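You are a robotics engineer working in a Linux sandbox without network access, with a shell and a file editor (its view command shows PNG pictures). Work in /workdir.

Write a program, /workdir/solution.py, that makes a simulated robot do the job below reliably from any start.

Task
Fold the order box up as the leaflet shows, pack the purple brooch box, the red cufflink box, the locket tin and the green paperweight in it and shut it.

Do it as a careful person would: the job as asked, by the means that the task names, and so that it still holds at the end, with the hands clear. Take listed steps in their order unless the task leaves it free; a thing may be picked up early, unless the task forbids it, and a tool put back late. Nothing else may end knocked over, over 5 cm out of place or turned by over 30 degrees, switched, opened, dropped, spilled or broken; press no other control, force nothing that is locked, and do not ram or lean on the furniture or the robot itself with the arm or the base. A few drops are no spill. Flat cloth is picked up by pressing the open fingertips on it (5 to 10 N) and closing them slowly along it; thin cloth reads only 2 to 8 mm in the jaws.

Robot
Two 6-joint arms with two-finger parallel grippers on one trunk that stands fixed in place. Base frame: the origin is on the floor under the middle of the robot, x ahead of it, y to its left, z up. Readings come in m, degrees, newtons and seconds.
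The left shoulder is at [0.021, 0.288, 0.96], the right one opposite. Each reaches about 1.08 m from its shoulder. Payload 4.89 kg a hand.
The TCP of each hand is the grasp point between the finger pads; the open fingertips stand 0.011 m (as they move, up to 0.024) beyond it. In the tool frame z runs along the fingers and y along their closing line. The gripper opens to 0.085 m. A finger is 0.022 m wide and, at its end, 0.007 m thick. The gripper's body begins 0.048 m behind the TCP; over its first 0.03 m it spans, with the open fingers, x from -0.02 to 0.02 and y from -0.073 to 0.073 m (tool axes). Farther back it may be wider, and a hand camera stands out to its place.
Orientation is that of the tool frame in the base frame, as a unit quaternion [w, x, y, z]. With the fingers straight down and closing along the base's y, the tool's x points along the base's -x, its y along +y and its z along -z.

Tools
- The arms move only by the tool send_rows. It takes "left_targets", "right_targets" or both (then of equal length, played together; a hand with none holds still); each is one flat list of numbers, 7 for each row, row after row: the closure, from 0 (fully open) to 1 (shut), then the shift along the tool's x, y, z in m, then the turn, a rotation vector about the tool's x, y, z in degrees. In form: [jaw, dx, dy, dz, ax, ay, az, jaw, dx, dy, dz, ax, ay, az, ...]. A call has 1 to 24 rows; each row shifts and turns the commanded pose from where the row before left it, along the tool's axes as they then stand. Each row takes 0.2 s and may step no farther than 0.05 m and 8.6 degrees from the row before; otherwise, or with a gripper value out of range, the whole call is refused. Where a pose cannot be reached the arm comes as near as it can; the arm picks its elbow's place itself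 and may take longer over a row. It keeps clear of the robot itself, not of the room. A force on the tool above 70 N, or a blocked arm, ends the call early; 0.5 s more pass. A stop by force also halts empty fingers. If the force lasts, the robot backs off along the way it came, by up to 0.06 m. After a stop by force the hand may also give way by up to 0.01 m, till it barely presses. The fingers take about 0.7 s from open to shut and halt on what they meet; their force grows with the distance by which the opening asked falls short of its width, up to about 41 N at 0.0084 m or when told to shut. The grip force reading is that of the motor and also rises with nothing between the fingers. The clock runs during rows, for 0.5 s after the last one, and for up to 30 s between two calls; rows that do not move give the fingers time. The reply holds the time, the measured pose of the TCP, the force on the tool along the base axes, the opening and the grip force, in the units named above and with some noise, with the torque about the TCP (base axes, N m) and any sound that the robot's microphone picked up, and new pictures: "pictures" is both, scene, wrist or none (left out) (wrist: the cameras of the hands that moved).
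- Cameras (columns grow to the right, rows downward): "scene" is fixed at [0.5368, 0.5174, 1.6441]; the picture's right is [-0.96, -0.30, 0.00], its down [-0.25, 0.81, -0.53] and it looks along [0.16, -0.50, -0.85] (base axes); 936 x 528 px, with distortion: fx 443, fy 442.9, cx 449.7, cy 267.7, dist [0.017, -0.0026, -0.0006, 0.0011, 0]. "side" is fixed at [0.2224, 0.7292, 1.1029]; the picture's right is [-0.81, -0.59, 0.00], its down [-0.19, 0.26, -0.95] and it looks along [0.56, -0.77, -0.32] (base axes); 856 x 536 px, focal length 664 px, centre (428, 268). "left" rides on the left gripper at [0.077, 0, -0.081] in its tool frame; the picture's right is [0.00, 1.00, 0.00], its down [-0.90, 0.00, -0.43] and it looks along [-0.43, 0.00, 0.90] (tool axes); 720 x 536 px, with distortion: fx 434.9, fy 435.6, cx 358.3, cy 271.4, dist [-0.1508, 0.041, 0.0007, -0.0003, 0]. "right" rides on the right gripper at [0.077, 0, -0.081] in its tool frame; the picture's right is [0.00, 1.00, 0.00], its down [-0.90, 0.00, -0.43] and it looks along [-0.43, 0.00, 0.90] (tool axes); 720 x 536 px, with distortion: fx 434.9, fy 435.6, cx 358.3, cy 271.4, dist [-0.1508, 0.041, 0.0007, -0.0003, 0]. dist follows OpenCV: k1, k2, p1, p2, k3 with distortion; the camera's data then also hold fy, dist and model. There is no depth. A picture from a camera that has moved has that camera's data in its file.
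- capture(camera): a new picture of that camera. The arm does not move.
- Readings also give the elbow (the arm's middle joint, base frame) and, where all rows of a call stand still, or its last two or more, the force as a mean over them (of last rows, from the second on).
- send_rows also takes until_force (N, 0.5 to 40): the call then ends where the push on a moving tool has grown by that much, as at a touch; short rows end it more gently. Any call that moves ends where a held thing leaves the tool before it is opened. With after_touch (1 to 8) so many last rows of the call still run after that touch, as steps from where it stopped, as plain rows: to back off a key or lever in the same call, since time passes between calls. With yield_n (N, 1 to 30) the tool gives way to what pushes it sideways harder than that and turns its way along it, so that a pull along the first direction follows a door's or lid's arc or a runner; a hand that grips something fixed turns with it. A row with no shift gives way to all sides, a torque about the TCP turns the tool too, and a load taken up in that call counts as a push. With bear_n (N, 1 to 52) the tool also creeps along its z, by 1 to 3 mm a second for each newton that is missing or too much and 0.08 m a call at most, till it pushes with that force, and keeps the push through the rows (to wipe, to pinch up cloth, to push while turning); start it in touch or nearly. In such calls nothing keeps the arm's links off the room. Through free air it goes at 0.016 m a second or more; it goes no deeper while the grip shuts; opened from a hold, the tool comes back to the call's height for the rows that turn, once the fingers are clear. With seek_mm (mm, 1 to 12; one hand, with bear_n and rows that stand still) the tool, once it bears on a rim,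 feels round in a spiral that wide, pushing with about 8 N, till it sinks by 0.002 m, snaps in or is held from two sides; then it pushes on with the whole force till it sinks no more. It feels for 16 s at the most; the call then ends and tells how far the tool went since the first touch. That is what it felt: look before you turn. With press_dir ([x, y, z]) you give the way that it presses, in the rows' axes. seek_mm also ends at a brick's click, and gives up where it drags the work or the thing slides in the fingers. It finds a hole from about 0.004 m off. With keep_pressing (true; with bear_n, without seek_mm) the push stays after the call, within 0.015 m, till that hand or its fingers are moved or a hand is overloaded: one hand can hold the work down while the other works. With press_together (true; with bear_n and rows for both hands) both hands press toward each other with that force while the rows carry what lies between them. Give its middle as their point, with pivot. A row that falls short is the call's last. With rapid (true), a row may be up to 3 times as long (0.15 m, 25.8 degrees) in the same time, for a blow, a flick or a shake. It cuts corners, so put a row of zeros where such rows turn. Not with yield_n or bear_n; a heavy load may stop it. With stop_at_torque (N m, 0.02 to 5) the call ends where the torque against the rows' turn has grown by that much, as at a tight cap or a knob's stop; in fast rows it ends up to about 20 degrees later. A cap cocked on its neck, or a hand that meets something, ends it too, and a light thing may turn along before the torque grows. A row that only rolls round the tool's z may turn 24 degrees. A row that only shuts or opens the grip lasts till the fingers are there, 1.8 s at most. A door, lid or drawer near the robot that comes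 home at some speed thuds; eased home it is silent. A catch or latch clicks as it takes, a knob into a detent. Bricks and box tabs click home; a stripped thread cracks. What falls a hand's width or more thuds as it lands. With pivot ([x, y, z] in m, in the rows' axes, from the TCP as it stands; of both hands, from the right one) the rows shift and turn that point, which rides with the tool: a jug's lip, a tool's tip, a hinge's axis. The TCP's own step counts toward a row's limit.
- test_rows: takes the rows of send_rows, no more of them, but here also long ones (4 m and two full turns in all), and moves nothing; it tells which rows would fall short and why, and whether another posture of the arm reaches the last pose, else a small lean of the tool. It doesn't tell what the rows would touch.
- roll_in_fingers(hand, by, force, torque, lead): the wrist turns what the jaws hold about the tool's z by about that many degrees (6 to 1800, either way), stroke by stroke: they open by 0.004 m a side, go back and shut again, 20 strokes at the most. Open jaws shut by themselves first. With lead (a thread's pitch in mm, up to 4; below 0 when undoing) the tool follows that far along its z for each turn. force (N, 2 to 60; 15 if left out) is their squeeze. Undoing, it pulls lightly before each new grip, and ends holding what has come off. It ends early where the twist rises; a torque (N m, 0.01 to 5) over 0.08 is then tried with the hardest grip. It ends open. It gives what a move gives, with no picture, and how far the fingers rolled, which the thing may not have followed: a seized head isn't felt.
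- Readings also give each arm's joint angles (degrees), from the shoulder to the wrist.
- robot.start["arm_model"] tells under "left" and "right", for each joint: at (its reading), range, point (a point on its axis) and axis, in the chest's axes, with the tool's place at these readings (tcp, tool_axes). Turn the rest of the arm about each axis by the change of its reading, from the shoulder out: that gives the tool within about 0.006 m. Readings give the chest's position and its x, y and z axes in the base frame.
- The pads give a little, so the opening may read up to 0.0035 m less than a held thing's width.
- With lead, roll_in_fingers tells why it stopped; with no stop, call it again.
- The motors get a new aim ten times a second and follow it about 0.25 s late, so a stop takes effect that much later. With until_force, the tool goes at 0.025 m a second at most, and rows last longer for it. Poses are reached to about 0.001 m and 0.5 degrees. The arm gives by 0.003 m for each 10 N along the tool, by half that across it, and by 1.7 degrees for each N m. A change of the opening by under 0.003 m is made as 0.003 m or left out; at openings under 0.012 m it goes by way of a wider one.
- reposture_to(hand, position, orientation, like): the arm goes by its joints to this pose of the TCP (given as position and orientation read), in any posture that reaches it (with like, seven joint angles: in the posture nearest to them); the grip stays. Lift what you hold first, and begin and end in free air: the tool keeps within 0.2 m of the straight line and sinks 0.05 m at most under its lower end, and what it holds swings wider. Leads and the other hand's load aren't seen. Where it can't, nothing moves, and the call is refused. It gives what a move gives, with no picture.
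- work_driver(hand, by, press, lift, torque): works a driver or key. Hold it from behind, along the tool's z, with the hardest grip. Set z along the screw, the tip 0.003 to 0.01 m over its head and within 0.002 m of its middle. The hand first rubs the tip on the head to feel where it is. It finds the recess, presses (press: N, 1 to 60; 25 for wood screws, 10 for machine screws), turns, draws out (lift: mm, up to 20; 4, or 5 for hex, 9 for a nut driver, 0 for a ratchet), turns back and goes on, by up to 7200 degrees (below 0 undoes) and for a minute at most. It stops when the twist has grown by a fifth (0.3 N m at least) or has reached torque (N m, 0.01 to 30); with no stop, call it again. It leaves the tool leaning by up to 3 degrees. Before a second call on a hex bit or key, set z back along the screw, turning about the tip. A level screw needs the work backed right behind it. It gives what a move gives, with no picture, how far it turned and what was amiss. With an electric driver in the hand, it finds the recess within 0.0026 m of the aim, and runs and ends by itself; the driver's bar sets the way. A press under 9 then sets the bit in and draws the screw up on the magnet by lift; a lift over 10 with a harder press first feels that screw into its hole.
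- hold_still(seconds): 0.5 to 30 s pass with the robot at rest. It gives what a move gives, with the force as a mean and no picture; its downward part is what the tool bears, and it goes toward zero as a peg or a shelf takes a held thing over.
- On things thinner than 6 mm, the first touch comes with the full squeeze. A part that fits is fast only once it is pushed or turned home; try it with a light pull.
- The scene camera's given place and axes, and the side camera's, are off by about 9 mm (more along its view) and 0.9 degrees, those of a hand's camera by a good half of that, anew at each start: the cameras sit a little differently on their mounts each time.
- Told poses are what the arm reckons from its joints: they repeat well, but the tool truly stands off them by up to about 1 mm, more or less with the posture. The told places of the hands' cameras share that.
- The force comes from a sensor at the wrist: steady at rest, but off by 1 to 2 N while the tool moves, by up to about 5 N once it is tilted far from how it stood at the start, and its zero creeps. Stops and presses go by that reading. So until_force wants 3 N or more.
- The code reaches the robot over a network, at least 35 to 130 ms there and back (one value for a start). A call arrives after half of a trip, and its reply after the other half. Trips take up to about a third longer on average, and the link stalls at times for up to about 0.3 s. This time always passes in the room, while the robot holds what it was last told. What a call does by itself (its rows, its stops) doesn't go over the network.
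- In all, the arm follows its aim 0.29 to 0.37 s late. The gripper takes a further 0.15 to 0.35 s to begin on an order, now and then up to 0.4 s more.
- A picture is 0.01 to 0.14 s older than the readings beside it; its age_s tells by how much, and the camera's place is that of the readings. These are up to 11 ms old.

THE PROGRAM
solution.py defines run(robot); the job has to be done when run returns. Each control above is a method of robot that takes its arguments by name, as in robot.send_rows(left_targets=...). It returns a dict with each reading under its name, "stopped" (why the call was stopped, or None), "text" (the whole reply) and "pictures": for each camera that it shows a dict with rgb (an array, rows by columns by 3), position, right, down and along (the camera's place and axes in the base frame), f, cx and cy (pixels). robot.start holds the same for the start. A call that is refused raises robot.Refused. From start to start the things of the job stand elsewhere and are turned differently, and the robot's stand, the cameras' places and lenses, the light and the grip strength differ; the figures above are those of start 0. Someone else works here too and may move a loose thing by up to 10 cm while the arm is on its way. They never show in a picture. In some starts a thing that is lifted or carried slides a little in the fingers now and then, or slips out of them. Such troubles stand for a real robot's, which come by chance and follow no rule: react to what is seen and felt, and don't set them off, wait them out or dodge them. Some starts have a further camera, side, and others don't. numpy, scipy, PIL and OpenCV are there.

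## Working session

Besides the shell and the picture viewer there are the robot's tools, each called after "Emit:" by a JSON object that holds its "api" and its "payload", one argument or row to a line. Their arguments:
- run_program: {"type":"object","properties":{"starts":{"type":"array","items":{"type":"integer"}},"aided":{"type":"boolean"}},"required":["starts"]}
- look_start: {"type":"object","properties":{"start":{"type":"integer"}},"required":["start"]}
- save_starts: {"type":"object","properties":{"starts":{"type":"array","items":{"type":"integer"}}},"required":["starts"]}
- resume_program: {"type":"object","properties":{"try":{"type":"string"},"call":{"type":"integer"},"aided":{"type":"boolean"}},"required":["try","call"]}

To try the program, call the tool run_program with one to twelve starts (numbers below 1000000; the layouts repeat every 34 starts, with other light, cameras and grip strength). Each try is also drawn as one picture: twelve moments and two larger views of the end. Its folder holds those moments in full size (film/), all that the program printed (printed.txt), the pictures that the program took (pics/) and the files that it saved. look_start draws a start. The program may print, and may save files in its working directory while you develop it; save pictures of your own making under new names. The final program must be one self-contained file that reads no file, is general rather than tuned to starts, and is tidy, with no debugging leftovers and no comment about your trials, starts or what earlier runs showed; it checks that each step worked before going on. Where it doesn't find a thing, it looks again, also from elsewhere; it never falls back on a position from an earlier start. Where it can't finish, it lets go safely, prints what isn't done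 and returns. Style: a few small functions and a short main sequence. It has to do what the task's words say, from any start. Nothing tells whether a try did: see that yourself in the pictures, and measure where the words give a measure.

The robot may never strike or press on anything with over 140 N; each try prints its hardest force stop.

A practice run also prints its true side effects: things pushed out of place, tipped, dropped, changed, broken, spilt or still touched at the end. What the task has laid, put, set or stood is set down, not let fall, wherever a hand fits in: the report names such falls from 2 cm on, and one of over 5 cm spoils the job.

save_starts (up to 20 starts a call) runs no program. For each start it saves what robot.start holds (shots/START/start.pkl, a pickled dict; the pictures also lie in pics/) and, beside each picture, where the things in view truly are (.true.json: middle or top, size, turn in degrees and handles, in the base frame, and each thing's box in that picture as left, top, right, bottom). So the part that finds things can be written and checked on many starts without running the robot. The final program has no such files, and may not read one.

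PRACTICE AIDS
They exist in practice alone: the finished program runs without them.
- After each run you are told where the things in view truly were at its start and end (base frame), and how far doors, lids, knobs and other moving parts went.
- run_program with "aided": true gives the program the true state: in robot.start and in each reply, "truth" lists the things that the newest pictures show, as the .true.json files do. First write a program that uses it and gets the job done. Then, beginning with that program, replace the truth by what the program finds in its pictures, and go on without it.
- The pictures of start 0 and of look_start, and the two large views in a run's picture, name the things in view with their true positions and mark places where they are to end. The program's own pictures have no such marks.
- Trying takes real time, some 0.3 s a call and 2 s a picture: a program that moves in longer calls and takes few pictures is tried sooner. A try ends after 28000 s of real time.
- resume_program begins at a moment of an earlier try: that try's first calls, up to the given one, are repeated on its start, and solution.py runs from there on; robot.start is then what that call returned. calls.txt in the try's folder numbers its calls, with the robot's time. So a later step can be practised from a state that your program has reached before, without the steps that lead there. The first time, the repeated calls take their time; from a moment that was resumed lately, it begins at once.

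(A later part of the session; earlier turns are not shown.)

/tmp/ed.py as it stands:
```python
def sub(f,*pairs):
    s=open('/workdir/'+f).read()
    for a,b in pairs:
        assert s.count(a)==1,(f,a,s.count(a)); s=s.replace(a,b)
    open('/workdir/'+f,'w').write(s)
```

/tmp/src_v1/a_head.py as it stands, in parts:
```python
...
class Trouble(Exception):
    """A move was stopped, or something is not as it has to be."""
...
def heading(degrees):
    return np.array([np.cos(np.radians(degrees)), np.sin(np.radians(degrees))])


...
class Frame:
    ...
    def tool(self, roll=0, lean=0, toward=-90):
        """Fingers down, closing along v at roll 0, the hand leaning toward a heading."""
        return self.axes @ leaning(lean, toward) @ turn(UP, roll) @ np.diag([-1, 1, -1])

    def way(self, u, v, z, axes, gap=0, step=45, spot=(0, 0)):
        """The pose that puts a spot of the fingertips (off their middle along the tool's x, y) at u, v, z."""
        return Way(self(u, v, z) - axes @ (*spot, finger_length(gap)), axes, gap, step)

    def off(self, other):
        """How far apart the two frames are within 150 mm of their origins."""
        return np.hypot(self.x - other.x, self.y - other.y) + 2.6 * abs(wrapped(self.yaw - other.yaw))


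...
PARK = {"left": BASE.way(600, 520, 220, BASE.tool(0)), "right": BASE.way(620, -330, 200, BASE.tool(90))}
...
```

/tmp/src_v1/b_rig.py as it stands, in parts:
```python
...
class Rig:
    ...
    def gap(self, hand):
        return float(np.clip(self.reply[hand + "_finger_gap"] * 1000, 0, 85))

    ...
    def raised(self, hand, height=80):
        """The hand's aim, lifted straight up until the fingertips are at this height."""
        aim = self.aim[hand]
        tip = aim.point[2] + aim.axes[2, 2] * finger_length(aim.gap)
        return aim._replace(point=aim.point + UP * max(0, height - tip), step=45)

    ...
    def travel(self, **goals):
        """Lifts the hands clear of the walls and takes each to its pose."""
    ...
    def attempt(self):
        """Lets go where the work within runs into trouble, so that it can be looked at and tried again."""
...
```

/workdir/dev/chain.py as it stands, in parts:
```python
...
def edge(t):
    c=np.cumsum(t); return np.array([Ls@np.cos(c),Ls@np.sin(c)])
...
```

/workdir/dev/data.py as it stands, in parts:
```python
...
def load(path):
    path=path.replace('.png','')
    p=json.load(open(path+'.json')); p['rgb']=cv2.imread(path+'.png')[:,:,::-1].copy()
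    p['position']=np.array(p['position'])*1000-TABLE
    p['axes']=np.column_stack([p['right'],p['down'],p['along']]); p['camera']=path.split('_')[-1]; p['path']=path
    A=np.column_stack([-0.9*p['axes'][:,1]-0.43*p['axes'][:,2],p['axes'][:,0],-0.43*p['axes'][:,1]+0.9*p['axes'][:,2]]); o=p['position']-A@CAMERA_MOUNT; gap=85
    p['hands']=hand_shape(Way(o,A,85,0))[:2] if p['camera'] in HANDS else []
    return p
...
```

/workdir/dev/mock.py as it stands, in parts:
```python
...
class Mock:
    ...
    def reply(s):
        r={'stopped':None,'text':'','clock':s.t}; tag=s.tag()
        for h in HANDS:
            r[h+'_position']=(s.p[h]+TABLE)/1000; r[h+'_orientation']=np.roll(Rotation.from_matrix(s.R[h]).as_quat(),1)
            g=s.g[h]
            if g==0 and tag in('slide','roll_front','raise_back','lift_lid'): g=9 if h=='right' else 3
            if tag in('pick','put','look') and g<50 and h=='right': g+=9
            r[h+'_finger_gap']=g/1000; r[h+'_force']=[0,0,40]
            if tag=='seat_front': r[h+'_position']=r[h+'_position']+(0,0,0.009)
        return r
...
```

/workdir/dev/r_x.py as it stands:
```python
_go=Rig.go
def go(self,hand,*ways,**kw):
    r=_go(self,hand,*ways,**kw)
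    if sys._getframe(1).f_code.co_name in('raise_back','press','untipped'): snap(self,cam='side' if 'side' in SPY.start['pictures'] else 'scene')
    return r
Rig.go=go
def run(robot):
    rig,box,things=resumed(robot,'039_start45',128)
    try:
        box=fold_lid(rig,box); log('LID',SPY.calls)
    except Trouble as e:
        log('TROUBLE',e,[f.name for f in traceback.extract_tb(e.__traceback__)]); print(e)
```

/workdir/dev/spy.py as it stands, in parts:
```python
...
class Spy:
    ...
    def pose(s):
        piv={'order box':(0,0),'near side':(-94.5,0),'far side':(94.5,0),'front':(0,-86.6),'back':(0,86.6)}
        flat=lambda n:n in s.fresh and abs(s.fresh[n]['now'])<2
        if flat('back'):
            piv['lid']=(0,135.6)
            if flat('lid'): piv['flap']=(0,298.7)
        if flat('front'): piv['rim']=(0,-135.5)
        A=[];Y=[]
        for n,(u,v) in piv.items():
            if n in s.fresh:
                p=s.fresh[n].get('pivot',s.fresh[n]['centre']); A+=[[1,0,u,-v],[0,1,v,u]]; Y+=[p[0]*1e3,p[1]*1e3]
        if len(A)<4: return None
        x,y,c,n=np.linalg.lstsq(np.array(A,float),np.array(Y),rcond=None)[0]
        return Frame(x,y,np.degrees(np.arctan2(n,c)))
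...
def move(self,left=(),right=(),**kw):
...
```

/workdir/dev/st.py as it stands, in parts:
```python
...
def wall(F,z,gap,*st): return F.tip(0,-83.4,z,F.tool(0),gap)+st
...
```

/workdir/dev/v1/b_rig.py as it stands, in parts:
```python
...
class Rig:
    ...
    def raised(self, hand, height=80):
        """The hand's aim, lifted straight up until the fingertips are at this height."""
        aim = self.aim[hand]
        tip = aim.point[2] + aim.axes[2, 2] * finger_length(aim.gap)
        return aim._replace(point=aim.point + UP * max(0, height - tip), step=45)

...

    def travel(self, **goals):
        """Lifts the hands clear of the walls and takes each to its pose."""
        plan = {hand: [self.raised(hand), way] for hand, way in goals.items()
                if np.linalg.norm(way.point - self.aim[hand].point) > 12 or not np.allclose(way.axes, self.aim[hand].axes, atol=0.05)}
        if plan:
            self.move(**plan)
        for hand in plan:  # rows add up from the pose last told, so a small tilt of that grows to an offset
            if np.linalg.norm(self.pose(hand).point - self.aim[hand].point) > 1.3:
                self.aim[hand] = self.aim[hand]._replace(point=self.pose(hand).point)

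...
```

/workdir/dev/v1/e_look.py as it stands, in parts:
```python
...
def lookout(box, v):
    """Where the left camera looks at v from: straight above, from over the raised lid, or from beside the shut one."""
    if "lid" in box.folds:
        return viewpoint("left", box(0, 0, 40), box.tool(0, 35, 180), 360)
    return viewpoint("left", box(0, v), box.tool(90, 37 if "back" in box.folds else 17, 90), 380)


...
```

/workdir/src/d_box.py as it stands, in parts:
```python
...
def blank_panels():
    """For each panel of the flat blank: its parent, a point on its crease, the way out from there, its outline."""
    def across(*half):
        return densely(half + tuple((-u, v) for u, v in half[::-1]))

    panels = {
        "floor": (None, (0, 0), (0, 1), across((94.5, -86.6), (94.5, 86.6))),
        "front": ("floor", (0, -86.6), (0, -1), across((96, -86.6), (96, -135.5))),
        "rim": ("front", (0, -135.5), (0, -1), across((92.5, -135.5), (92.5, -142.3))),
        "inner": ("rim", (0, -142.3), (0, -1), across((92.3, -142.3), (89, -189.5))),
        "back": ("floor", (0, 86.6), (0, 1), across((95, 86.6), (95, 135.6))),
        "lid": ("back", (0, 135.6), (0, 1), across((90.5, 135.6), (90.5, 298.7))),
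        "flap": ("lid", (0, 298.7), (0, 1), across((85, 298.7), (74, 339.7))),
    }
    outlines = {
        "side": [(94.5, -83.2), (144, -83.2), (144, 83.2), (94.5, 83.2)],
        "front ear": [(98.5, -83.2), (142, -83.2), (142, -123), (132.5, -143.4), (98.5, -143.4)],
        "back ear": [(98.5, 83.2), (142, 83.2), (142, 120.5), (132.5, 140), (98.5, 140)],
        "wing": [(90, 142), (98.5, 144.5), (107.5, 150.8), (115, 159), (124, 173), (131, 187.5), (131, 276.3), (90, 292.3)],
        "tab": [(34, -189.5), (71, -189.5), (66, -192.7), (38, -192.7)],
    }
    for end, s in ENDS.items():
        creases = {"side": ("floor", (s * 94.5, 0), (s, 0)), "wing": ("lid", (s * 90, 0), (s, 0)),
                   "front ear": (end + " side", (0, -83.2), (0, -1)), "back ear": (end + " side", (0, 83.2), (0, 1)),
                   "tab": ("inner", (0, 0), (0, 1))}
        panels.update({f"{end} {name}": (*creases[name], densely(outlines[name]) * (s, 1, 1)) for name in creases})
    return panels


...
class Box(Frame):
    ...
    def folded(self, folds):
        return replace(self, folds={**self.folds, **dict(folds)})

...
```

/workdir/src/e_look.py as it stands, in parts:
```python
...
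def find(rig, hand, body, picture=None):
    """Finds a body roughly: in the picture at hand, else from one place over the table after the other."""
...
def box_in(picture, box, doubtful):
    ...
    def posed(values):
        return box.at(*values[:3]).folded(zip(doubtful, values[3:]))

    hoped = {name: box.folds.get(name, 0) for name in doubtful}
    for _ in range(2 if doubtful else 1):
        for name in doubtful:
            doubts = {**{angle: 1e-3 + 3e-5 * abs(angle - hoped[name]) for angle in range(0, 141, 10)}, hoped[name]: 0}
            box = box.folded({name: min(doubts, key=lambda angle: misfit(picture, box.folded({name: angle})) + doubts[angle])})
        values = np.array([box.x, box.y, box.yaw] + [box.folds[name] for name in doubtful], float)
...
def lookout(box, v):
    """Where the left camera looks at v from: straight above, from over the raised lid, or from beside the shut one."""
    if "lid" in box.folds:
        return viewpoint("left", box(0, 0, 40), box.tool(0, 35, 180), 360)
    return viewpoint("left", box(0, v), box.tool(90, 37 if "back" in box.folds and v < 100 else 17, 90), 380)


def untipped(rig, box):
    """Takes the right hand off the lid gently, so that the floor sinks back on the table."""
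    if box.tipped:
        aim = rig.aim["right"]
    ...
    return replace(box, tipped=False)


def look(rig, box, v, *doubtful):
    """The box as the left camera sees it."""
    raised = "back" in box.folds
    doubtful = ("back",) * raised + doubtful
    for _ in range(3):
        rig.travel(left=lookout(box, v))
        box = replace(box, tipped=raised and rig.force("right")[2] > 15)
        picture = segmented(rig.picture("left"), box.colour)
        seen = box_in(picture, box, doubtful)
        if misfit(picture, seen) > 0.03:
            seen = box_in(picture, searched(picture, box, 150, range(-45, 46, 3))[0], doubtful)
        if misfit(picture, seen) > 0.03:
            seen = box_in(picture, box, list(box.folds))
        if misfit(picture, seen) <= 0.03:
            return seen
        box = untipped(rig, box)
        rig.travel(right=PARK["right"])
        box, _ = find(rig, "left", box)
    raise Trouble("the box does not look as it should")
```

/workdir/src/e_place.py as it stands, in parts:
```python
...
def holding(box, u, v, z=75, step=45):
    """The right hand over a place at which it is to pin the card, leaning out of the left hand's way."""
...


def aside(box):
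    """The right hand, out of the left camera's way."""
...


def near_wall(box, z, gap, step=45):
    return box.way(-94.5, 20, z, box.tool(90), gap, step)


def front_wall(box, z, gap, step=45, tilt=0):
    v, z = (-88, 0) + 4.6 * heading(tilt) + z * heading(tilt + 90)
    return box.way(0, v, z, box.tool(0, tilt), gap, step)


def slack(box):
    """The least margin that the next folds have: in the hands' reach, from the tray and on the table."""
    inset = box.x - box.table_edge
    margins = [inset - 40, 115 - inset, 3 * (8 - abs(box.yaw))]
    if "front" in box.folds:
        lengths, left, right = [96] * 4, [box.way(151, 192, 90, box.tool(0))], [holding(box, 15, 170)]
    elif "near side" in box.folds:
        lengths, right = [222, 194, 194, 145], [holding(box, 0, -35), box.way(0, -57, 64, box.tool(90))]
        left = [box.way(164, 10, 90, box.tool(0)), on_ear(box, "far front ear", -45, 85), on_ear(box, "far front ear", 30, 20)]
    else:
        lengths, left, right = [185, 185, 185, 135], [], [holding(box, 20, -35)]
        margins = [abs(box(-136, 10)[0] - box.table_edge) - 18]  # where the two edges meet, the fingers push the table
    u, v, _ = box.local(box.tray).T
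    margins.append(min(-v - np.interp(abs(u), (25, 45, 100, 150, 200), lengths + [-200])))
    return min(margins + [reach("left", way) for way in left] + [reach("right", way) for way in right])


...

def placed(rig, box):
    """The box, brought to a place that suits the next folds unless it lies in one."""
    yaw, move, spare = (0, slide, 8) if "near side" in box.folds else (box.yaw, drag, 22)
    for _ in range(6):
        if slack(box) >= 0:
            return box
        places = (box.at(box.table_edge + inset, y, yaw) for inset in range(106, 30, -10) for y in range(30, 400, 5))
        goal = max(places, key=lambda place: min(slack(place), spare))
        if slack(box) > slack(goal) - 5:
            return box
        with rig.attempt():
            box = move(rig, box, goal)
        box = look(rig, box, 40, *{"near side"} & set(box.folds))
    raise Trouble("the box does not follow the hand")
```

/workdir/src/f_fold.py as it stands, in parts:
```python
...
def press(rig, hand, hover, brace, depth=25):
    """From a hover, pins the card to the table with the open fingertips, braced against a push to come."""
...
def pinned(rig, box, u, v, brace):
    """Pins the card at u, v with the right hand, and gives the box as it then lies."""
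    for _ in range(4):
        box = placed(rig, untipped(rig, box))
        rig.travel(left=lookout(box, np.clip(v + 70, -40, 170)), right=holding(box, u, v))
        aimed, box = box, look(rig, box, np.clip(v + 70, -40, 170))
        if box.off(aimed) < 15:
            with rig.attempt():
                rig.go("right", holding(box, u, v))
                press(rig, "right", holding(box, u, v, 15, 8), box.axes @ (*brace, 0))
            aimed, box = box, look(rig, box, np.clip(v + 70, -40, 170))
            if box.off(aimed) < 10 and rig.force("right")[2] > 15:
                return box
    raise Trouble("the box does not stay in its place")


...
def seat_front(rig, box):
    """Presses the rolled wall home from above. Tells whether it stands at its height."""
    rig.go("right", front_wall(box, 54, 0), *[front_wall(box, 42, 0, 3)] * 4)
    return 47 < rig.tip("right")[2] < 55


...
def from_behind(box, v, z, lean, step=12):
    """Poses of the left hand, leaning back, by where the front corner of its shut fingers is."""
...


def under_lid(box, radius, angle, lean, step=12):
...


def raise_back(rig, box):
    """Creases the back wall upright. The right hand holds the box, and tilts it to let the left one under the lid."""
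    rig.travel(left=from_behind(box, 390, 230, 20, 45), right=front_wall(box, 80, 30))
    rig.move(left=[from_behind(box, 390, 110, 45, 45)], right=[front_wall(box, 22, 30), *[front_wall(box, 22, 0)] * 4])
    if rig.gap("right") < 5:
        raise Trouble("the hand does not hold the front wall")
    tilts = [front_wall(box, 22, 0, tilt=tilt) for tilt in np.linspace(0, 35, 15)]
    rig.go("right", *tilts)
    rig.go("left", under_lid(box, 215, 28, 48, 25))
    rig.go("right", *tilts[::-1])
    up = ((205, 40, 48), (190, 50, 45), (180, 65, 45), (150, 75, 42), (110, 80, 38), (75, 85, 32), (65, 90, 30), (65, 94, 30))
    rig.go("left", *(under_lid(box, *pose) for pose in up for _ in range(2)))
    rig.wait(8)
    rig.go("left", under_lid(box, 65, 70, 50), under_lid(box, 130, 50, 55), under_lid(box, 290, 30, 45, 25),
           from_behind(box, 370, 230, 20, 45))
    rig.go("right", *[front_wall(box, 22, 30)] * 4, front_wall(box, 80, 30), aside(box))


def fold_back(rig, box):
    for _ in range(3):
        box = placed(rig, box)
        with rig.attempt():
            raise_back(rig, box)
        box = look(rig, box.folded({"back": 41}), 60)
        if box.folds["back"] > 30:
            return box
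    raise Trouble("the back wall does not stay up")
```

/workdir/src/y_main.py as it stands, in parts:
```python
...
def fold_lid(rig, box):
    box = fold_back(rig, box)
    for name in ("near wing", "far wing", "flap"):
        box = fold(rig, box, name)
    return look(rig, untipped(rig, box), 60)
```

```bash
cd /workdir; cut -c1-230 runs/048_start45/log.txt
```

```text
 340.6 #130 raise_back l tip [  0.7 400.  226.4] err [ 0.6 -0.3  0.1] a0.4 F [0.  0.  0.6] g0.0  
 340.6 #130 raise_back r tip [  0.  -83.   79.9] err [-0.   0.4 -0.1] a0.2 F [ 0.4 -0.5  0. ] g29.9  
 342.5 #131 raise_back l tip [  1.  397.  102.2] err [ 0.9 -0.8 -0. ] a0.5 F [ 0.  -0.3  0.7] g0.0  
 342.5 #131 raise_back r tip [ -0.5 -83.3  21.7] err [-0.5  0.1 -0. ] a0.2 F [ 0.  -0.4  0.6] g9.6  
 346.3 #132 raise_back r tip [  0.1 -96.4  21.1] err [0.  0.3 0.7] a0.2 F [ 0.4 -3.5  0.3] g9.6  
  SNAP #133  bac=-2.1 fbe=91.9 fs=91.5 fro=89.5 inn=95.4 lid=-1.0 nbe=91.3 ns=91.5 rim=85.1
 348.1 #134 raise_back l tip [  1.1 283.4  94.1] err [ 1.1 -0.4 -0.2] a0.3 F [-0.5  0.5  0.7] g0.0  
  SNAP #135  fbe=91.9 fs=91.5 fro=89.5 inn=95.4 lid=-1.0 nbe=91.3 ns=91.5 rim=85.1
 351.9 #136 raise_back r tip [  0.5 -83.5  23.3] err [ 0.5 -0.3  1.6] a0.4 F [ 0.5 -1.3  0.2] g9.6  
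  SNAP #137  fbe=91.9 fs=91.5 fla=2.6 fro=90.4 inn=95.1 lid=13.5 ns=91.5 rim=85.4
 360.3 #139 raise_back l tip [ 1.9 92.7 62. ] err [1.8 1.1 1.2] a0.4 F [0.1 5.1 1.8] g0.0  
  SNAP #140  bac=90.6 fbe=91.9 fs=91.5 fro=90.0 inn=95.4 lid=8.1 nbe=91.3 rim=85.2
 373.6 #142 raise_back l tip [  0.8 380.3 227.2] err [0.6 0.  0.9] a0.5 F [-0.2 -0.2  0.3] g0.0  
  SNAP #143  bac=40.7 fbe=91.9 fs=91.5 fla=1.1 fro=89.5 inn=95.3 lid=1.6 nbe=91.3 ns=91.5 rim=85.2
 377.4 #144 raise_back r tip [  -0.4 -219.8  111.5] err [-0.4  0.1  1.4] a0.2 F [ 0.1 -0.2 -0.3] g60.3  
  SNAP #145  fs=91.5 fla=1.1 fro=89.5 inn=94.5 lid=1.4 ns=91.5 rim=84.6
 382.8 #146 look l tip [ -0.2 197.3 238.6] err [-0.2 -0.2  0.8] a0.5 F [-0.3  0.3  0.8] g85.0  
  BOX #147 fold_back 695.5 124.3 -0.6 mv 1.8 mis 0.003 bac=41.0 | err [0.8 1.3] -0.3 bac=40.3 ffe=89.6 fla=1.1 fro=89.5 inn=94.5 lid=1.4 nfe=89.6 rim=84.6
 385.8 #148 pinned l tip [  0.4 217.8 271.6] err [ 0.3 -0.2  1.1] a0.5 F [0.  0.  0.6] g85.0  
 385.8 #148 pinned r tip [ 14.3 138.   75.9] err [-0.6  0.1  0.8] a0.3 F [-0.2 -2.2  0.3] g50.5  
  BOX #149 pinned 695.0 126.5 -0.5 mv 2.6 mis 0.001 bac=42.3 | err [0.3 3.4] -0.4 bac=40.3 fbe=91.9 fs=91.5 fla=1.1 lid=1.4 nbe=91.3 ns=91.5 rim=84.6
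 387.3 #150 pinned r tip [ 14.9 137.8  75.7] err [-0.1 -0.1  0.6] a0.2 F [ 0.4 -2.3  0.2] g50.5  
 391.9 #151 press r tip [ 12.  165.8   6.4] err [ 3.2  0.8 23.2] a1.3 F [ 4.1 -2.7 33.5] g52.5  
  SNAP #152  bac=34.1 fbe=91.5 fs=91.5 fla=1.1 inn=94.5 nbe=90.8 ns=91.5
  BOX #153 pinned 695.5 125.2 -0.5 mv 1.5 mis 0.003 bac=34.4 | err [  0.9 -10.6] -0.2 bac=34.1 fbe=91.5 fs=91.5 fla=1.1 inn=94.5 nbe=90.8 ns=91.5
 397.2 #154 edge_grip l tip [-150.2  191.2   -1.5] err [ 0.7 -0.7  0.5] a0.3 F [0.  0.2 0.8] g0.0  
 399.1 #155 edge_grip l tip [-143.4  190.9   -2.3] err [-7.7 -1.   0.7] a1.3 F [-27.8   1.6   9.3] g0.0  
 407.4 #157 bend_up l tip [-71.  231.1  12. ] err [ 1.1 -0.8  2.4] a0.4 F [-1.8 -0.9  4.4] g0.0  
 419.5 #159 bend_up l tip [-109.6  191.5   91.9] err [ 1.4 -0.5  0.4] a0.4 F [0.3 0.6 0.3] g0.0  
 422.6 #160 look l tip [ -0.2 217.8 271.9] err [-0.2 -0.2  1.4] a0.3 F [-0.4 -0.2  0.3] g85.0  
  BOX #161 fold 696.6 125.0 -0.8 mv 1.8 mis 0.002 bac=34.1 nw=97.8 | err [  0.6 -10.9] -0.4 bac=34.1 fbe=91.5 fs=91.4 fla=1.1 inn=94.5 nbe=90.8 ns=91.4 nw=97.5
 429.1 #163 untipped r tip [  6.2 140.4  82.6] err [ 0.1  0.9 -0. ] a0.1 F [ 0.3 -1.9 -0.4] g49.9  
  SNAP #164  bac=34.0 fbe=91.4 fs=91.4 inn=94.5 nbe=90.7 ns=91.4 nw=97.5 rim=84.6
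 430.4 #165 pinned r tip [-15.  138.6  74.8] err [ 0.   0.6 -0.2] a0.3 F [ 0.  -2.4  0.4] g49.9  
  BOX #166 pinned 694.0 124.5 -0.9 mv 3.0 mis 0.024 bac=0.0 | err [  0.3 -10.3] -0.5 bac=34.0 fbe=91.4 fs=91.4 inn=94.5 nbe=90.7 ns=91.4 nw=97.5 rim=84.6
 431.8 #167 pinned r tip [-15.2 138.7  74.6] err [-0.2  0.7 -0.4] a0.2 F [ 0.  -2.8  0.2] g49.9  
 436.4 #168 press r tip [-13.9 165.5   6.2] err [-1.1  0.7 23. ] a0.7 F [-12.1 -10.3  40.2] g53.1  
  SNAP #169  bac=34.0 fbe=91.4 fs=91.4 fla=1.1 inn=94.5 nbe=90.7 ns=91.4 nw=97.5
  BOX #170 pinned 695.0 124.7 -0.7 mv 1.4 mis 0.003 bac=31.2 | err [  0.8 -10.6] -0.1 bac=34.0 fbe=91.4 fs=91.4 fla=1.1 inn=94.5 nbe=90.7 ns=91.4 nw=97.5
 442.7 #171 edge_grip l tip [150.  191.8   0.2] err [-1.  -0.3  2.2] a0.4 F [-0.5  0.2  2.1] g0.0  
 444.9 #172 edge_grip l tip [140.1 192.1   0.5] err [4.6 0.  5.6] a1.1 F [15.  -0.3  6.2] g0.0  
 446.2 #173 edge_grip l tip [140.1 192.1   0.5] err [6.9 0.  5.6] a1.5 F [21.7 -0.3  5. ] g0.0  
 454.5 #175 bend_up l tip [ 68.7 232.1  12. ] err [-0.3  0.1  2.4] a0.3 F [ 1.3 -1.9  4.7] g0.0  
 465.6 #177 bend_up l tip [106.9 192.2  92. ] err [-1.   0.1  0.5] a0.3 F [ 0.3 -0.1 -0.1] g0.0  
 468.8 #178 look l tip [ -1.1 218.1 270.6] err [-1.1  0.1  0.2] a0.2 F [ 0.1 -0.2  0.4] g84.7  
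  BOX #179 fold 695.8 125.2 -0.7 mv 1.1 mis 0.003 bac=31.4 fw=98.6 | err [  1.2 -10.6] -0.4 bac=34.0 fbe=91.4 fs=91.4 fw=97.9 fla=1.1 inn=94.5 nbe=90.7 ns=91.4 nw=97.4
 475.5 #181 untipped r tip [-14.  137.4  82.4] err [-0.4  0.2 -0.3] a0.2 F [ 0.2 -1.9 -0.7] g50.5  
  SNAP #182  bac=34.0 fbe=91.4 fs=91.4 fw=97.9 inn=94.5 nbe=90.7 ns=91.4 nw=97.4 rim=84.6
 476.7 #183 pinned r tip [ -0.6 148.8  75.2] err [-0.5  0.8  0.1] a0.3 F [-0.2 -2.3 -0.5] g50.5  
  BOX #184 pinned 694.4 124.3 -1.0 mv 2.3 mis 0.041 bac=0.4 | err [ -0.3 -11.2] -0.5 bac=34.0 fbe=91.4 fs=91.4 fw=97.9 inn=94.5 nbe=90.7 ns=91.4 nw=97.4 rim=84.6
  BOX #184 pinned 694.5 124.4 -0.9 mv 61.2 mis 0.041 bac=0.4 | err [ -0.2 -11.1] -0.5 bac=34.0 fbe=91.4 fs=91.4 fw=97.9 inn=94.5 nbe=90.7 ns=91.4 nw=97.4 rim=84.6
  BOX #184 pinned 694.2 124.7 -1.0 mv 2.5 mis 0.010 ns=80.0 nfe=90.5 nbe=92.7 fs=83.3 ffe=91.6 fbe=30.1 fro=88.4 rim=90.0 inn=90.0 bac=0.3 nw=98.0 fw=98.0 | err [ -0.6 -10.8] -0.5 bac=34.0 fbe=91.4 fs=91.4 fw=97.9 inn=94.5 nbe=90.
 480.2 #185 pinned r tip [ -0.3 148.5  74.7] err [-0.3  0.5 -0.4] a0.2 F [ 0.3 -2.2 -0.1] g50.5  
 484.9 #186 press r tip [ -0.8 176.5   6.4] err [ 1.2 -2.9 23.3] a0.4 F [ -6.5 -18.3  39.6] g52.5  
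  SNAP #187  bac=34.0 fbe=91.4 fs=91.4 fw=97.9 fla=1.1 inn=94.5 nbe=90.7 ns=91.4 nw=97.4
  BOX #188 pinned 693.7 125.6 -1.1 mv 1.4 mis 0.009 bac=8.4 | err [ -1.  -10.5] -0.4 bac=34.0 fbe=91.4 fs=91.4 fw=97.9 fla=1.1 inn=94.5 nbe=90.7 ns=91.4 nw=97.4
 494.0 #190 edge_grip l tip [ -0.2 359.5  -0. ] err [-0.3 -0.2  2. ] a0.2 F [-0.7 -0.6  3. ] g0.0  
 496.0 #191 edge_grip l tip [ -0.3 349.7   0.4] err [-0.4  5.5  3.4] a0.9 F [-1.7 15.3  5. ] g0.0  
 497.3 #192 edge_grip l tip [ -0.3 349.6   0.4] err [-0.4  7.7  3.4] a1.2 F [-2.  21.1  4.5] g0.0  
 502.3 #193 bend_up l tip [ -0.3 306.1  34.9] err [-0.4  0.7  1.6] a0.2 F [0.6 4.1 1.4] g0.0  
 505.7 #195 bend_up l tip [ -1.1 344.6  92.6] err [-1.2  0.2  1.1] a0.2 F [-0.4 -0.3  0.1] g0.0  
 511.1 #196 look l tip [ -0.8 217.9 271.8] err [-0.9 -0.1  1.4] a0.2 F [-0.3  0.2  0.1] g84.7  
  BOX #197 fold 694.5 126.4 -1.1 mv 1.3 mis 0.007 bac=6.7 fla=50.3 | err [ -1.1 -10.1] -0.8 bac=34.0 fbe=91.3 fs=91.4 fw=97.9 fla=51.6 inn=94.5 nbe=90.7 ns=91.4 nw=97.4
 517.5 #199 untipped r tip [ -3.2 151.6  81.9] err [-0.6  0.8 -0.7] a0.2 F [-0.1 -2.3 -0.7] g49.6  
  SNAP #200  bac=33.9 fbe=91.3 fs=91.4 fw=97.9 inn=94.5 nbe=90.6 ns=91.4 nw=97.4 rim=84.6
 519.1 #201 look l tip [ -0.8 197.3 239.6] err [-0.8 -0.2  2. ] a0.2 F [-0.4  0.2  1.1] g84.7  
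  BOX #202 fold_lid 695.7 126.8 -1.0 mv 1.6 mis 0.041 bac=0.2 | err [  0.1 -10.2] -0.7 bac=33.9 fbe=91.3 fs=91.4 fw=97.9 inn=94.5 nbe=90.6 ns=91.4 nw=97.4 rim=84.6
  BOX #202 fold_lid 695.6 126.8 -1.0 mv 38.4 mis 0.041 bac=0.2 | err [  0.  -10.1] -0.7 bac=33.9 fbe=91.3 fs=91.4 fw=97.9 inn=94.5 nbe=90.6 ns=91.4 nw=97.4 rim=84.6
  BOX #202 fold_lid 695.6 127.1 -1.0 mv 1.6 mis 0.033 ns=80.0 nfe=90.5 nbe=92.7 fs=82.7 ffe=40.0 fbe=30.0 fro=88.4 rim=90.0 inn=90.0 bac=0.1 nw=98.1 fw=97.9 fla=50.3 | err [ 0.  -9.9] -0.7 bac=33.9 fbe=91.3 fs=91.4 fw=97.9 inn=94.
 526.2 #203 look r tip [ -67.2 -456.9  199.2] err [-1.3  0.7 -0.8] a0.4 F [ 0.7 -0.3 -0.3] g0.0  
 529.5 #204 find l tip [ 24.8  72.4 387.1] err [-0.3 -0.9 -0.7] a0.3 F [-0.1  0.5  0.2] g84.7  
  THING #205 find teal 708.1 356.4 -181.4 | true [696. 120.   1.] 0.0 0
 534.8 #206 look l tip [ -0.1 198.  236.6] err [-0.2  0.4 -1. ] a0.3 F [ 0.3 -0.7  0.8] g84.7  
  BOX #207 fold_lid 699.7 366.4 -181.5 mv 13.1 mis 0.076 bac=16.5 | err [  2.9 246.1] -181.2 bac=36.8 fbe=91.3 fs=91.4 fw=97.9 fla=51.5 nbe=90.6 ns=91.4 nw=97.4 rim=84.6
  BOX #207 fold_lid 704.3 383.2 -182.4 mv 5.1 mis 0.083 bac=16.0 | err [  7.4 262.9] -182.1 bac=36.8 fbe=91.3 fs=91.4 fw=97.9 fla=51.5 nbe=90.6 ns=91.4 nw=97.4 rim=84.6
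  BOX #207 fold_lid 711.0 378.4 -183.7 mv 27.9 mis 0.042 ns=90.0 nfe=90.5 nbe=92.7 fs=9.9 ffe=80.0 fbe=30.2 fro=70.0 rim=90.0 inn=90.0 bac=16.2 nw=109.9 fw=97.7 fla=50.3 | err [ 14.  258.2] -183.4 bac=36.8 fbe=91.3 fs=91.4 fw=97.9
 540.4 #208 find l tip [ -9.6 -22.  387.4] err [ 0.1  0.3 -0.4] a0.3 F [0.2 0.  0.1] g84.7  
  THING #209 find teal 704.3 272.0 -180.8 | true [696. 120.   1.] 0.0 0
 546.0 #210 look l tip [  0.1 198.  236.3] err [ 0.   0.4 -1.3] a0.3 F [ 0.3 -1.   0.5] g84.7  
  BOX #211 fold_lid 694.9 324.7 -180.9 mv 53.6 mis 0.047 bac=30.0 | err [ -1.8 204.3] -180.6 bac=36.8 fbe=91.3 fs=91.4 fw=97.9 fro=89.4 inn=94.5 nbe=90.6 ns=91.4 rim=84.6
  BOX #211 fold_lid 694.5 374.9 -179.8 mv 9.9 mis 0.086 bac=14.2 | err [ -2.5 254.5] -179.5 bac=36.8 fbe=91.3 fs=91.4 fw=97.9 fro=89.4 inn=94.5 nbe=90.6 ns=91.4 rim=84.6
  BOX #211 fold_lid 697.9 285.0 -181.0 mv 15.0 mis 0.058 ns=97.1 nfe=90.5 nbe=92.7 fs=89.8 ffe=91.6 fbe=-0.2 fro=70.0 rim=90.0 inn=90.0 bac=48.5 nw=121.0 fw=128.2 fla=40.0 | err [  1.4 164.6] -180.7 bac=36.8 fbe=91.3 fs=91.4 fw=97
 552.9 #212 find l tip [-25.9  84.8 388.1] err [-0.2  0.2  0.3] a0.3 F [ 0.  -0.2  0.3] g84.7  
  THING #213 find teal 707.8 356.1 -181.4 | true [696. 120.   1.] 0.0 0
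TROUBLE the box does not look as it should ['run', 'fold_lid', 'look']
```

```bash
cd /workdir; cp dev/v1/d_box.py dev/v1/e_look.py src/; python3 - <<'P'
import sys; sys.path.insert(0,'/tmp')
from ed import sub
sub('src/d_box.py',
('''a point on its crease, the way out from there, its outline."""
''','''a point on its crease, the way out from there, its outline.

    Floor and back wall both count their angles from the table, as the box can rest on either."""
'''),
('''"floor": (None, (0, 0), (0, 1), across''','''"floor": (None, (0, 86.6), (0, -1), across'''),
('''"back": ("floor", (0, 86.6)''','''"back": (None, (0, 86.6)'''))
sub('src/b_rig.py',
('''        """The hand's aim, lifted straight up until the fingertips are at this height."""''',
 '''        """The hand's aim, lifted straight up until the fingertips are at this height; gently off what they press."""'''),
('''max(0, height - tip), step=45)''','''max(0, height - tip), step=10 if tip < -10 else 45)'''),
('''    def travel(self, **goals):''','''    def travel(self, height=80, **goals):'''),
('''[self.raised(hand), way] for hand''','''[self.raised(hand, height), way] for hand'''))
sub('src/e_look.py',
('''37 if "back" in box.folds else 17, 90), 380)''','''37 if "back" in box.folds and v < 100 else 17, 90), 380)'''),
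('''    """The box as the left camera sees it."""
''','''    """The box as the left camera sees it."""
    doubtful = [name for name in ("floor", "back") if name in box.folds] + list(doubtful)
'''),
('''        rig.travel(right=PARK["right"])
        box, _ = find(rig, "left", box)
    raise Trouble("the box does not look''','''        rig.travel(180, right=PARK["right"])
        box, _ = find(rig, "left", box)
    raise Trouble("the box does not look'''))
sub('src/e_place.py',
('''    v, z = (-88, 0) + 4.6 * heading(tilt) + z * heading(tilt + 90)
''','''    """Poses of the right hand at the front wall, with the box tilted forward on its front edge or back on its crease."""
    pivot = -88 if tilt > 0 else 86.6
    v, z = (pivot, 0) - (83.4 + pivot) * heading(tilt) + z * heading(tilt + 90)
'''),
('''def placed(rig, box):''','''def hold_front(rig, box, tilt=0):
    rig.go("right", front_wall(box, 90, 30, tilt=tilt), front_wall(box, 22, 30, tilt=tilt), *[front_wall(box, 22, 0, tilt=tilt)] * 4)
    if rig.gap("right") < 5:
        raise Trouble("the hand does not hold the front wall")


def tilting(box, start, end):
    return [front_wall(box, 22, 0, tilt=tilt) for tilt in np.linspace(start, end, 15)]


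def leave_front(rig, box):
    rig.go("right", *[front_wall(box, 22, 30)] * 4, front_wall(box, 80, 30), aside(box))


def righted(rig, box):
    """The box on its floor. One that has stayed tipped onto its lid is lowered by the front wall."""
    for _ in range(3):
        rig.travel(180, right=PARK["right"])
        box = look(rig, box, 20)
        tilt = -box.folds.pop("floor")
        if tilt > -10:
            return box
        rig.travel(left=PARK["left"])
        with rig.attempt():
            hold_front(rig, box, tilt)
            rig.go("right", *tilting(box, tilt, 0))
            leave_front(rig, box)
        box = box.folded({"floor": 0, "back": 37})
    raise Trouble("the box does not come down on its floor")


def placed(rig, box):'''),
('''            return box
        with rig.attempt():
            box = move(rig, box, goal)
''','''            return box
        if "floor" in box.folds:
            box = righted(rig, box)
            continue
        with rig.attempt():
            box = move(rig, box, goal)
'''))
sub('src/f_fold.py',
('placed(rig, untipped(rig, box))','placed(rig, box)'),
('''            aimed, box = box, look(rig, box, np.clip(v + 70, -40, 170))
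            if box.off(aimed) < 10''','''            tipped = {"floor": 34, "back": 0} if "back" in box.folds else {}
            aimed, box = box, look(rig, box.folded(tipped), np.clip(v + 70, -40, 170))
            if box.off(aimed) < 10'''),
('''    rig.travel(left=from_behind(box, 390, 230, 20, 45), right=front_wall(box, 80, 30))
    rig.move(left=[from_behind(box, 390, 110, 45, 45)], right=[front_wall(box, 22, 30), *[front_wall(box, 22, 0)] * 4])
    if rig.gap("right") < 5:
        raise Trouble("the hand does not hold the front wall")
    tilts = [front_wall(box, 22, 0, tilt=tilt) for tilt in np.linspace(0, 35, 15)]
    rig.go("right", *tilts)
    rig.go("left", under_lid(box, 215, 28, 48, 25))
    rig.go("right", *tilts[::-1])
''','''    rig.travel(left=from_behind(box, 390, 230, 20, 45), right=front_wall(box, 90, 30))
    hold_front(rig, box)
    rig.move(left=[from_behind(box, 390, 110, 45, 45)], right=tilting(box, 0, 30))
    rig.go("left", under_lid(box, 215, 26, 48, 25))
    rig.go("right", *tilting(box, 30, 0))
'''),
('''    rig.go("right", *[front_wall(box, 22, 30)] * 4, front_wall(box, 80, 30), aside(box))
''','''    leave_front(rig, box)
'''))
sub('src/y_main.py',('look(rig, untipped(rig, box), 60)','righted(rig, box)'))
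sub('dev/r_x.py',("('raise_back','press','untipped')","('raise_back','righted','hold_front')"))
sub('dev/mock.py',("'raise_back','lift_lid')","'hold_front')"))
sub('dev/spy.py',("        if flat('back'):\n","        tipped='order box' in s.fresh and s.fresh['order box']['centre'][2]>.75\n        if tipped: piv={'back':(0,86.6),'lid':(0,135.6),'flap':(0,298.7)}\n        elif flat('back'):\n"),("        if flat('front'): piv","        if flat('front') and not tipped: piv"))
P
dev/mk r_x.py;  timeout 500 python3 dev/mock.py 0 2 11 26; python3 - <<'P'
import json
for t in json.load(open('/workdir/runs/048_start45/truth_161_left.json')): print({k:v for k,v in t.items() if k!='box'})
P
```

```text
0 t682 236 [(103, 75, 't13', 22), (113, 205, 't17', 9), (113, 30, 't55', 9)] [(71, 0, 52), (-29, 0, 40), (67, 0, 49), (67, 0, 46)] {'hands bend_in': (8, 8, 4), 'hands righted': (14, 8, 6), 'reach right hold_front': 824}
2 t686 237 [(73, 95, 't15', 25), (113, 205, 't19', 9), (113, 40, 't15', 9)] [(72, 0, 52), (-28, 0, 40), (68, 0, 49), (68, 6, 46)] {'hands slide': (4, 8, 4), 'hands bend_in': (8, 8, 4), 'hands righted': (14, 8, 6), 'reach right hold_front': 830, 'leaflet right pick': -3}
11 t660 227 [(113, 105, 't46', 9)] [(50, 0, 52), (40, 0, 40), (76, 0, 49), (76, 0, 46)] {'hands bend_in': (8, 8, 4), 'hands righted': (14, 8, 6), 'reach right hold_front': 842}
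26 t666 230 [(93, 75, 't4', 25), (113, 105, 't15', 9)] [(35, 0, 52), (115, 0, 40), (76, 0, 49), (76, 0, 46)] {'hands bend_in': (8, 8, 4), 'hands righted': (14, 8, 6), 'reach right hold_front': 842}
{'name': 'order box', 'centre': [0.696, 0.139, 0.79], 'size': [0.189, 0.173, 0.003], 'yaw': 0.0, 'tilt': 34, 'foot_top_z': [0.74, 0.84]}
{'name': 'purple brooch box', 'centre': [0.681, -0.35, 0.762], 'size': [0.052, 0.052, 0.02], 'yaw': 50.0, 'tilt': 0, 'foot_top_z': [0.752, 0.772]}
{'name': 'order box inside', 'top': [0.696, 0.141, 0.791], 'size': [0.162, 0.136], 'yaw': 0.0}
{'name': 'red cufflink box', 'centre': [0.808, -0.348, 0.762], 'size': [0.054, 0.04, 0.02], 'yaw': 40.0, 'tilt': 0, 'foot_top_z': [0.752, 0.772]}
{'name': 'locket tin', 'centre': [0.743, -0.285, 0.761], 'size': [0.049, 0.049, 0.019], 'yaw': 46.0, 'tilt': 0, 'foot_top_z': [0.752, 0.771]}
{'name': 'green paperweight', 'centre': [0.745, -0.412, 0.762], 'size': [0.046, 0.046, 0.021], 'yaw': 46.0, 'tilt': 0, 'foot_top_z': [0.752, 0.773]}
{'name': 'order box back wall', 'centre': [0.697, 0.235, 0.741], 'moves': 'turns', 'axis': [1.0, -0.01, 0.0], 'pivot': [0.697, 0.21, 0.741], 'now': 34.1, 'shut_open': [90.0, 0.0]}
{'name': 'order box lid', 'centre': [0.698, 0.341, 0.741], 'moves': 'turns', 'axis': [1.0, -0.01, 0.0], 'pivot': [0.697, 0.259, 0.741], 'now': 0.2, 'shut_open': [90.0, 0.0]}
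{'name': 'order box right back ear', 'centre': [0.763, 0.22, 0.763], 'handles': [[0.742, 0.217, 0.76]], 'moves': 'turns', 'axis': [-0.02, 0.56, 0.83], 'pivot': [0.791, 0.221, 0.764], 'now': 91.5, 'shut_open': [90.0, 0.0]}
{'name': 'order box left back ear', 'centre': [0.63, 0.221, 0.763], 'handles': [[0.651, 0.215, 0.755]], 'moves': 'turns', 'axis': [-0.03, -0.56, -0.83], 'pivot': [0.603, 0.222, 0.764], 'now': 90.8, 'shut_open': [90.0, 0.0]}
{'name': 'order box left lid wing', 'centre': [0.61, 0.345, 0.76], 'handles': [[0.612, 0.356, 0.774]], 'moves': 'turns', 'axis': [0.01, 1.0, 0.0], 'pivot': [0.608, 0.342, 0.741], 'now': 97.5, 'shut_open': [90.0, 0.0]}
{'name': 'order box right lid wing', 'centre': [0.807, 0.343, 0.742], 'handles': [[0.821, 0.354, 0.742]], 'moves': 'turns', 'axis': [-0.01, -1.0, 0.0], 'pivot': [0.788, 0.34, 0.741], 'now': 0.4, 'shut_open': [90.0, 0.0]}
{'name': 'order box lid flap', 'centre': [0.699, 0.442, 0.742], 'handles': [[0.699, 0.455, 0.742]], 'moves': 'turns', 'axis': [1.0, -0.01, 0.0], 'pivot': [0.698, 0.422, 0.741], 'now': 1.1, 'shut_open': [90.0, 0.0]}
{'name': 'order box right side', 'centre': [0.79, 0.152, 0.811], 'moves': 'turns', 'axis': [-0.01, -0.83, 0.56], 'pivot': [0.79, 0.138, 0.79], 'now': 91.4, 'shut_open': [90.0, 0.0]}
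{'name': 'order box left side', 'centre': [0.602, 0.153, 0.811], 'moves': 'turns', 'axis': [0.01, 0.83, -0.56], 'pivot': [0.602, 0.139, 0.79], 'now': 91.4, 'shut_open': [90.0, 0.0]}
{'name': 'order box inner wall', 'centre': [0.696, 0.087, 0.856], 'handles': [[0.695, 0.078, 0.843]], 'moves': 'turns', 'axis': [-1.0, 0.01, 0.0], 'pivot': [0.696, 0.1, 0.877], 'now': 94.5, 'shut_open': [90.0, 0.0]}
```

```bash
cd /workdir; python3 - <<'P'
import sys; sys.path.insert(0,'/tmp')
from ed import sub
sub('src/b_rig.py',
('''; gently off what they press."""''','''."""'''),
('''step=10 if tip < -10 else 45)''','''step=45)'''))
sub('src/e_look.py',('rig.travel(180,','rig.travel(160,'))
s=open('src/e_place.py').read()
a=s.index('def hold_front'); b=s.index('def placed')
s=s[:a]+'''def righted(rig, box):
    """The box on its floor. One that has stayed tipped onto its lid is lowered by a side wall."""
    for _ in range(3):
        rig.travel(160, right=PARK["right"])
        box = look(rig, box, 20)
        tilt = box.folds.pop("floor")
        if tilt < 10:
            return box
        with rig.attempt():
            rig.go("left", near_wall(box, 90, 40, tilt), near_wall(box, 22, 40, tilt), *[near_wall(box, 22, 0, tilt)] * 4)
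            rig.go("left", *(near_wall(box, 22, 0, angle) for angle in np.linspace(tilt, 0, 12)),
                   *[near_wall(box, 22, 36)] * 4, near_wall(box, 75, 36))
        box = box.folded({"floor": 0, "back": 37})
    raise Trouble("the box does not come down on its floor")


'''+s[b:]
a=s.index('def near_wall'); b=s.index('def slack')
s=s[:a]+'''def near_wall(box, z, gap, tilt=0):
    """Poses of the left hand at the near side, with the floor tilted up about its back edge."""
    v, z = (86.6, 0) - 66.6 * heading(-tilt) + z * heading(90 - tilt)
    return box.way(-94.5, v, z, box.tool(90, tilt, 90), gap)


def front_wall(box, z, gap, tilt=0):
    """Poses of the right hand at the front wall, with the floor tilted up about its front edge."""
    v, z = (-88, 0) + 4.6 * heading(tilt) + z * heading(90 + tilt)
    return box.way(0, v, z, box.tool(0, tilt), gap)


'''+s[b:]
open('src/e_place.py','w').write(s)
sub('src/f_fold.py',
('''*[front_wall(box, 42, 0, 3)] * 4)''','''*[front_wall(box, 42, 0)._replace(step=3)] * 4)'''),
('''right=front_wall(box, 90, 30))
    hold_front(rig, box)
    rig.move(left=[from_behind(box, 390, 110, 45, 45)], right=tilting(box, 0, 30))
    rig.go("left", under_lid(box, 215, 26, 48, 25))
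    rig.go("right", *tilting(box, 30, 0))
''','''right=front_wall(box, 80, 30))
    rig.go("right", front_wall(box, 22, 30), *[front_wall(box, 22, 0)] * 4)
    if rig.gap("right") < 5:
        raise Trouble("the hand does not hold the front wall")
    tilts = [front_wall(box, 22, 0, tilt) for tilt in range(0, 31, 2)]
    rig.move(left=[from_behind(box, 390, 110, 45, 45)], right=tilts)
    rig.go("left", under_lid(box, 215, 26, 48, 25))
    rig.go("right", *tilts[::-1])
'''),
('''    leave_front(rig, box)
''','''    rig.go("right", *[front_wall(box, 22, 30)] * 4, front_wall(box, 80, 30), aside(box))
'''))
sub('dev/mock.py',("'hold_front')","'raise_back')"))
P
grep -n "front_wall(\|near_wall(" src/*.py | grep -v "^src/e_place" | cut -c1-200; dev/mk r_x.py;  timeout 560 python3 dev/mock.py | sed 's/\[([^]]*\]//2' | cut -c1-220
```

```text
src/f_fold.py:170:    rig.go("right", *[front_wall(box, 7, thickness + 15)] * 4, front_wall(box, 70, thickness + 15), *[front_wall(box, 70, 0)] * 4)
src/f_fold.py:176:    rig.go("right", front_wall(box, 54, 0), *[front_wall(box, 42, 0)._replace(step=3)] * 4)
src/f_fold.py:207:    rig.travel(left=from_behind(box, 390, 230, 20, 45), right=front_wall(box, 80, 30))
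src/f_fold.py:208:    rig.go("right", front_wall(box, 22, 30), *[front_wall(box, 22, 0)] * 4)
src/f_fold.py:211:    tilts = [front_wall(box, 22, 0, tilt) for tilt in range(0, 31, 2)]
src/f_fold.py:220:    rig.go("right", *[front_wall(box, 22, 30)] * 4, front_wall(box, 80, 30), aside(box))
0 t655 232 [(103, 75, 't13', 22), (113, 205, 't17', 9), (113, 30, 't55', 9)]  {'hands bend_in': (8, 8, 4)}
1 t630 223 [(113, 130, 't20', 9)]  {'hands bend_in': (8, 8, 4)}
2 t659 233 [(73, 95, 't15', 25), (113, 205, 't19', 9), (113, 40, 't15', 9)]  {'hands bend_in': (8, 8, 4), 'leaflet right pick': -3}
3 t652 232 [(93, 140, 't17', 24), (113, 205, 't22', 9), (113, 60, 't29', 9)]  {'hands bend_in': (8, 8, 4)}
4 t631 223 [(113, 155, 't7', 8)]  {'hands bend_in': (8, 8, 4)}
5 t662 235 [(93, 145, 't16', 26), (93, 145, 't14', 26), (113, 205, 't17', 9), (113, 40, 't14', 9)]  {'hands bend_in': (8, 8, 4)}
6 t642 229 [(113, 205, 't50', 9), (113, 50, 't15', 9)]  {'hands bend_in': (8, 8, 4)}
7 t652 232 [(93, 115, 't14', 22), (113, 205, 't23', 9), (113, 30, 't22', 9)]  {'hands bend_in': (8, 8, 4)}
8 t652 232 [(93, 175, 't16', 24), (113, 205, 't21', 9), (113, 90, 't14', 9)]  {'hands bend_in': (8, 8, 4)}
9 t631 223 [(113, 165, 't28', 9)]  {'hands bend_in': (8, 8, 4)}
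10 t637 226 [(103, 105, 't20', 22), (113, 120, 't21', 9)]  {'hands bend_in': (8, 8, 4)}
11 t633 223 [(113, 105, 't46', 9)]  {'hands bend_in': (8, 8, 4)}
12 t640 224 [(93, 140, 't16', 24), (93, 140, 't15', 24)]  {'hands bend_in': (8, 8, 4)}
13 t651 232 [(103, 145, 't22', 22), (113, 205, 't23', 9), (113, 65, 't38', 9)]  {'hands bend_in': (8, 8, 4)}
14 t633 223 [(113, 190, 't39', 9)]  {'hands bend_in': (8, 8, 4), 'reach right righted': 816}
15 t630 223 [(113, 105, 't33', 9)]  {'hands bend_in': (8, 8, 4)}
16 t661 235 [(103, 235, 't19', 22), (103, 235, 't19', 22), (113, 250, 't23', 9), (113, 130, 't21', 9)]  {'hands bend_in': (8, 8, 4)}
17 t645 229 [(113, 205, 't88', 9), (113, 30, 't99', 9)]  {'hands bend_in': (8, 8, 4)}
18 t642 227 [(93, 190, 't23', 27), (113, 90, 't17', 9)]  {'hands bend_in': (8, 8, 4)}
19 t644 229 [(113, 205, 't42', 9), (113, 30, 't99', 9)]  {'hands bend_in': (8, 8, 4)}
20 t641 226 [(93, 95, 't17', 25), (113, 120, 't20', 9)]  {'hands bend_in': (8, 8, 4)}
21 t644 229 [(113, 230, 't34', 9), (113, 105, 't17', 9)]  {'hands bend_in': (8, 8, 4)}
22 t666 235 [(73, 295, 't23', 22), (73, 295, 't23', 22), (63, 290, 't7', 6), (83, 185, 't16', 10)]  {'hands bend_in': (8, 8, 4), 'reach right press': 814, 'reach right righted': 825}
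23 t647 229 [(113, 205, 't99', 9), (113, 30, 't99', 9)]  {'hands bend_in': (8, 8, 4), 'leaflet right pick': -3}
24 t657 232 [(103, 30, 't23', 22), (113, 205, 't36', 9), (113, 30, 't97', 9)]  {'hands bend_in': (8, 8, 4)}
25 t644 229 [(113, 205, 't25', 9), (113, 30, 't61', 9)]  {'hands bend_in': (8, 8, 4)}
26 t639 226 [(93, 75, 't4', 25), (113, 105, 't15', 9)]  {'hands bend_in': (8, 8, 4)}
27 t633 223 [(113, 135, 't30', 9)]  {'hands bend_in': (8, 8, 4)}
28 t633 223 [(113, 105, 't44', 9)]  {'hands bend_in': (8, 8, 4)}
29 t633 223 [(113, 170, 't37', 9)]  {'hands bend_in': (8, 8, 4)}
30 t641 229 [(113, 205, 't17', 9), (113, 80, 't19', 9)]  {'hands bend_in': (8, 8, 4)}
31 t656 233 [(83, 125, 't15', 23), (113, 205, 't30', 9), (113, 90, 't39', 9)]  {'hands bend_in': (8, 8, 4)}
32 t642 229 [(113, 205, 't27', 9), (113, 30, 't15', 9)]  {'hands bend_in': (8, 8, 4)}
33 t632 223 [(113, 165, 't9', 9)]  {'hands bend_in': (8, 8, 4)}
```

```bash
cd /workdir; python3 - <<'P'
import sys; sys.path.insert(0,'/tmp')
from ed import sub
sub('src/e_place.py',
('''[holding(box, 15, 170)]''','''[holding(box, 15, 180, 15)]'''),
('''lowered by a side wall."""
''','''lowered by a side wall."""
    rig.travel(right=holding(box, 0, 165))
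'''))
P
dev/mk r_x.py;  timeout 560 python3 dev/mock.py 14 22 16 4 9 29 33 | sed 's/\[([^]]*\]//2' | cut -c1-220
```

```text
14 t642 230 [(113, 190, 't39', 9), (113, 60, 't17', 9)]  {'hands bend_in': (8, 8, 4)}
22 t667 236 [(73, 295, 't23', 22), (73, 295, 't23', 22), (63, 290, 't7', 6), (53, 185, 't16', 6)]  {'hands bend_in': (8, 8, 4)}
16 t661 236 [(103, 235, 't19', 22), (103, 235, 't19', 22), (113, 250, 't23', 9), (113, 130, 't21', 9)]  {'hands bend_in': (8, 8, 4)}
4 t632 224 [(113, 155, 't7', 8)]  {'hands bend_in': (8, 8, 4)}
9 t632 224 [(113, 165, 't28', 9)]  {'hands bend_in': (8, 8, 4)}
29 t634 224 [(113, 170, 't37', 9)]  {'hands bend_in': (8, 8, 4)}
33 t633 224 [(113, 165, 't9', 9)]  {'hands bend_in': (8, 8, 4)}
```

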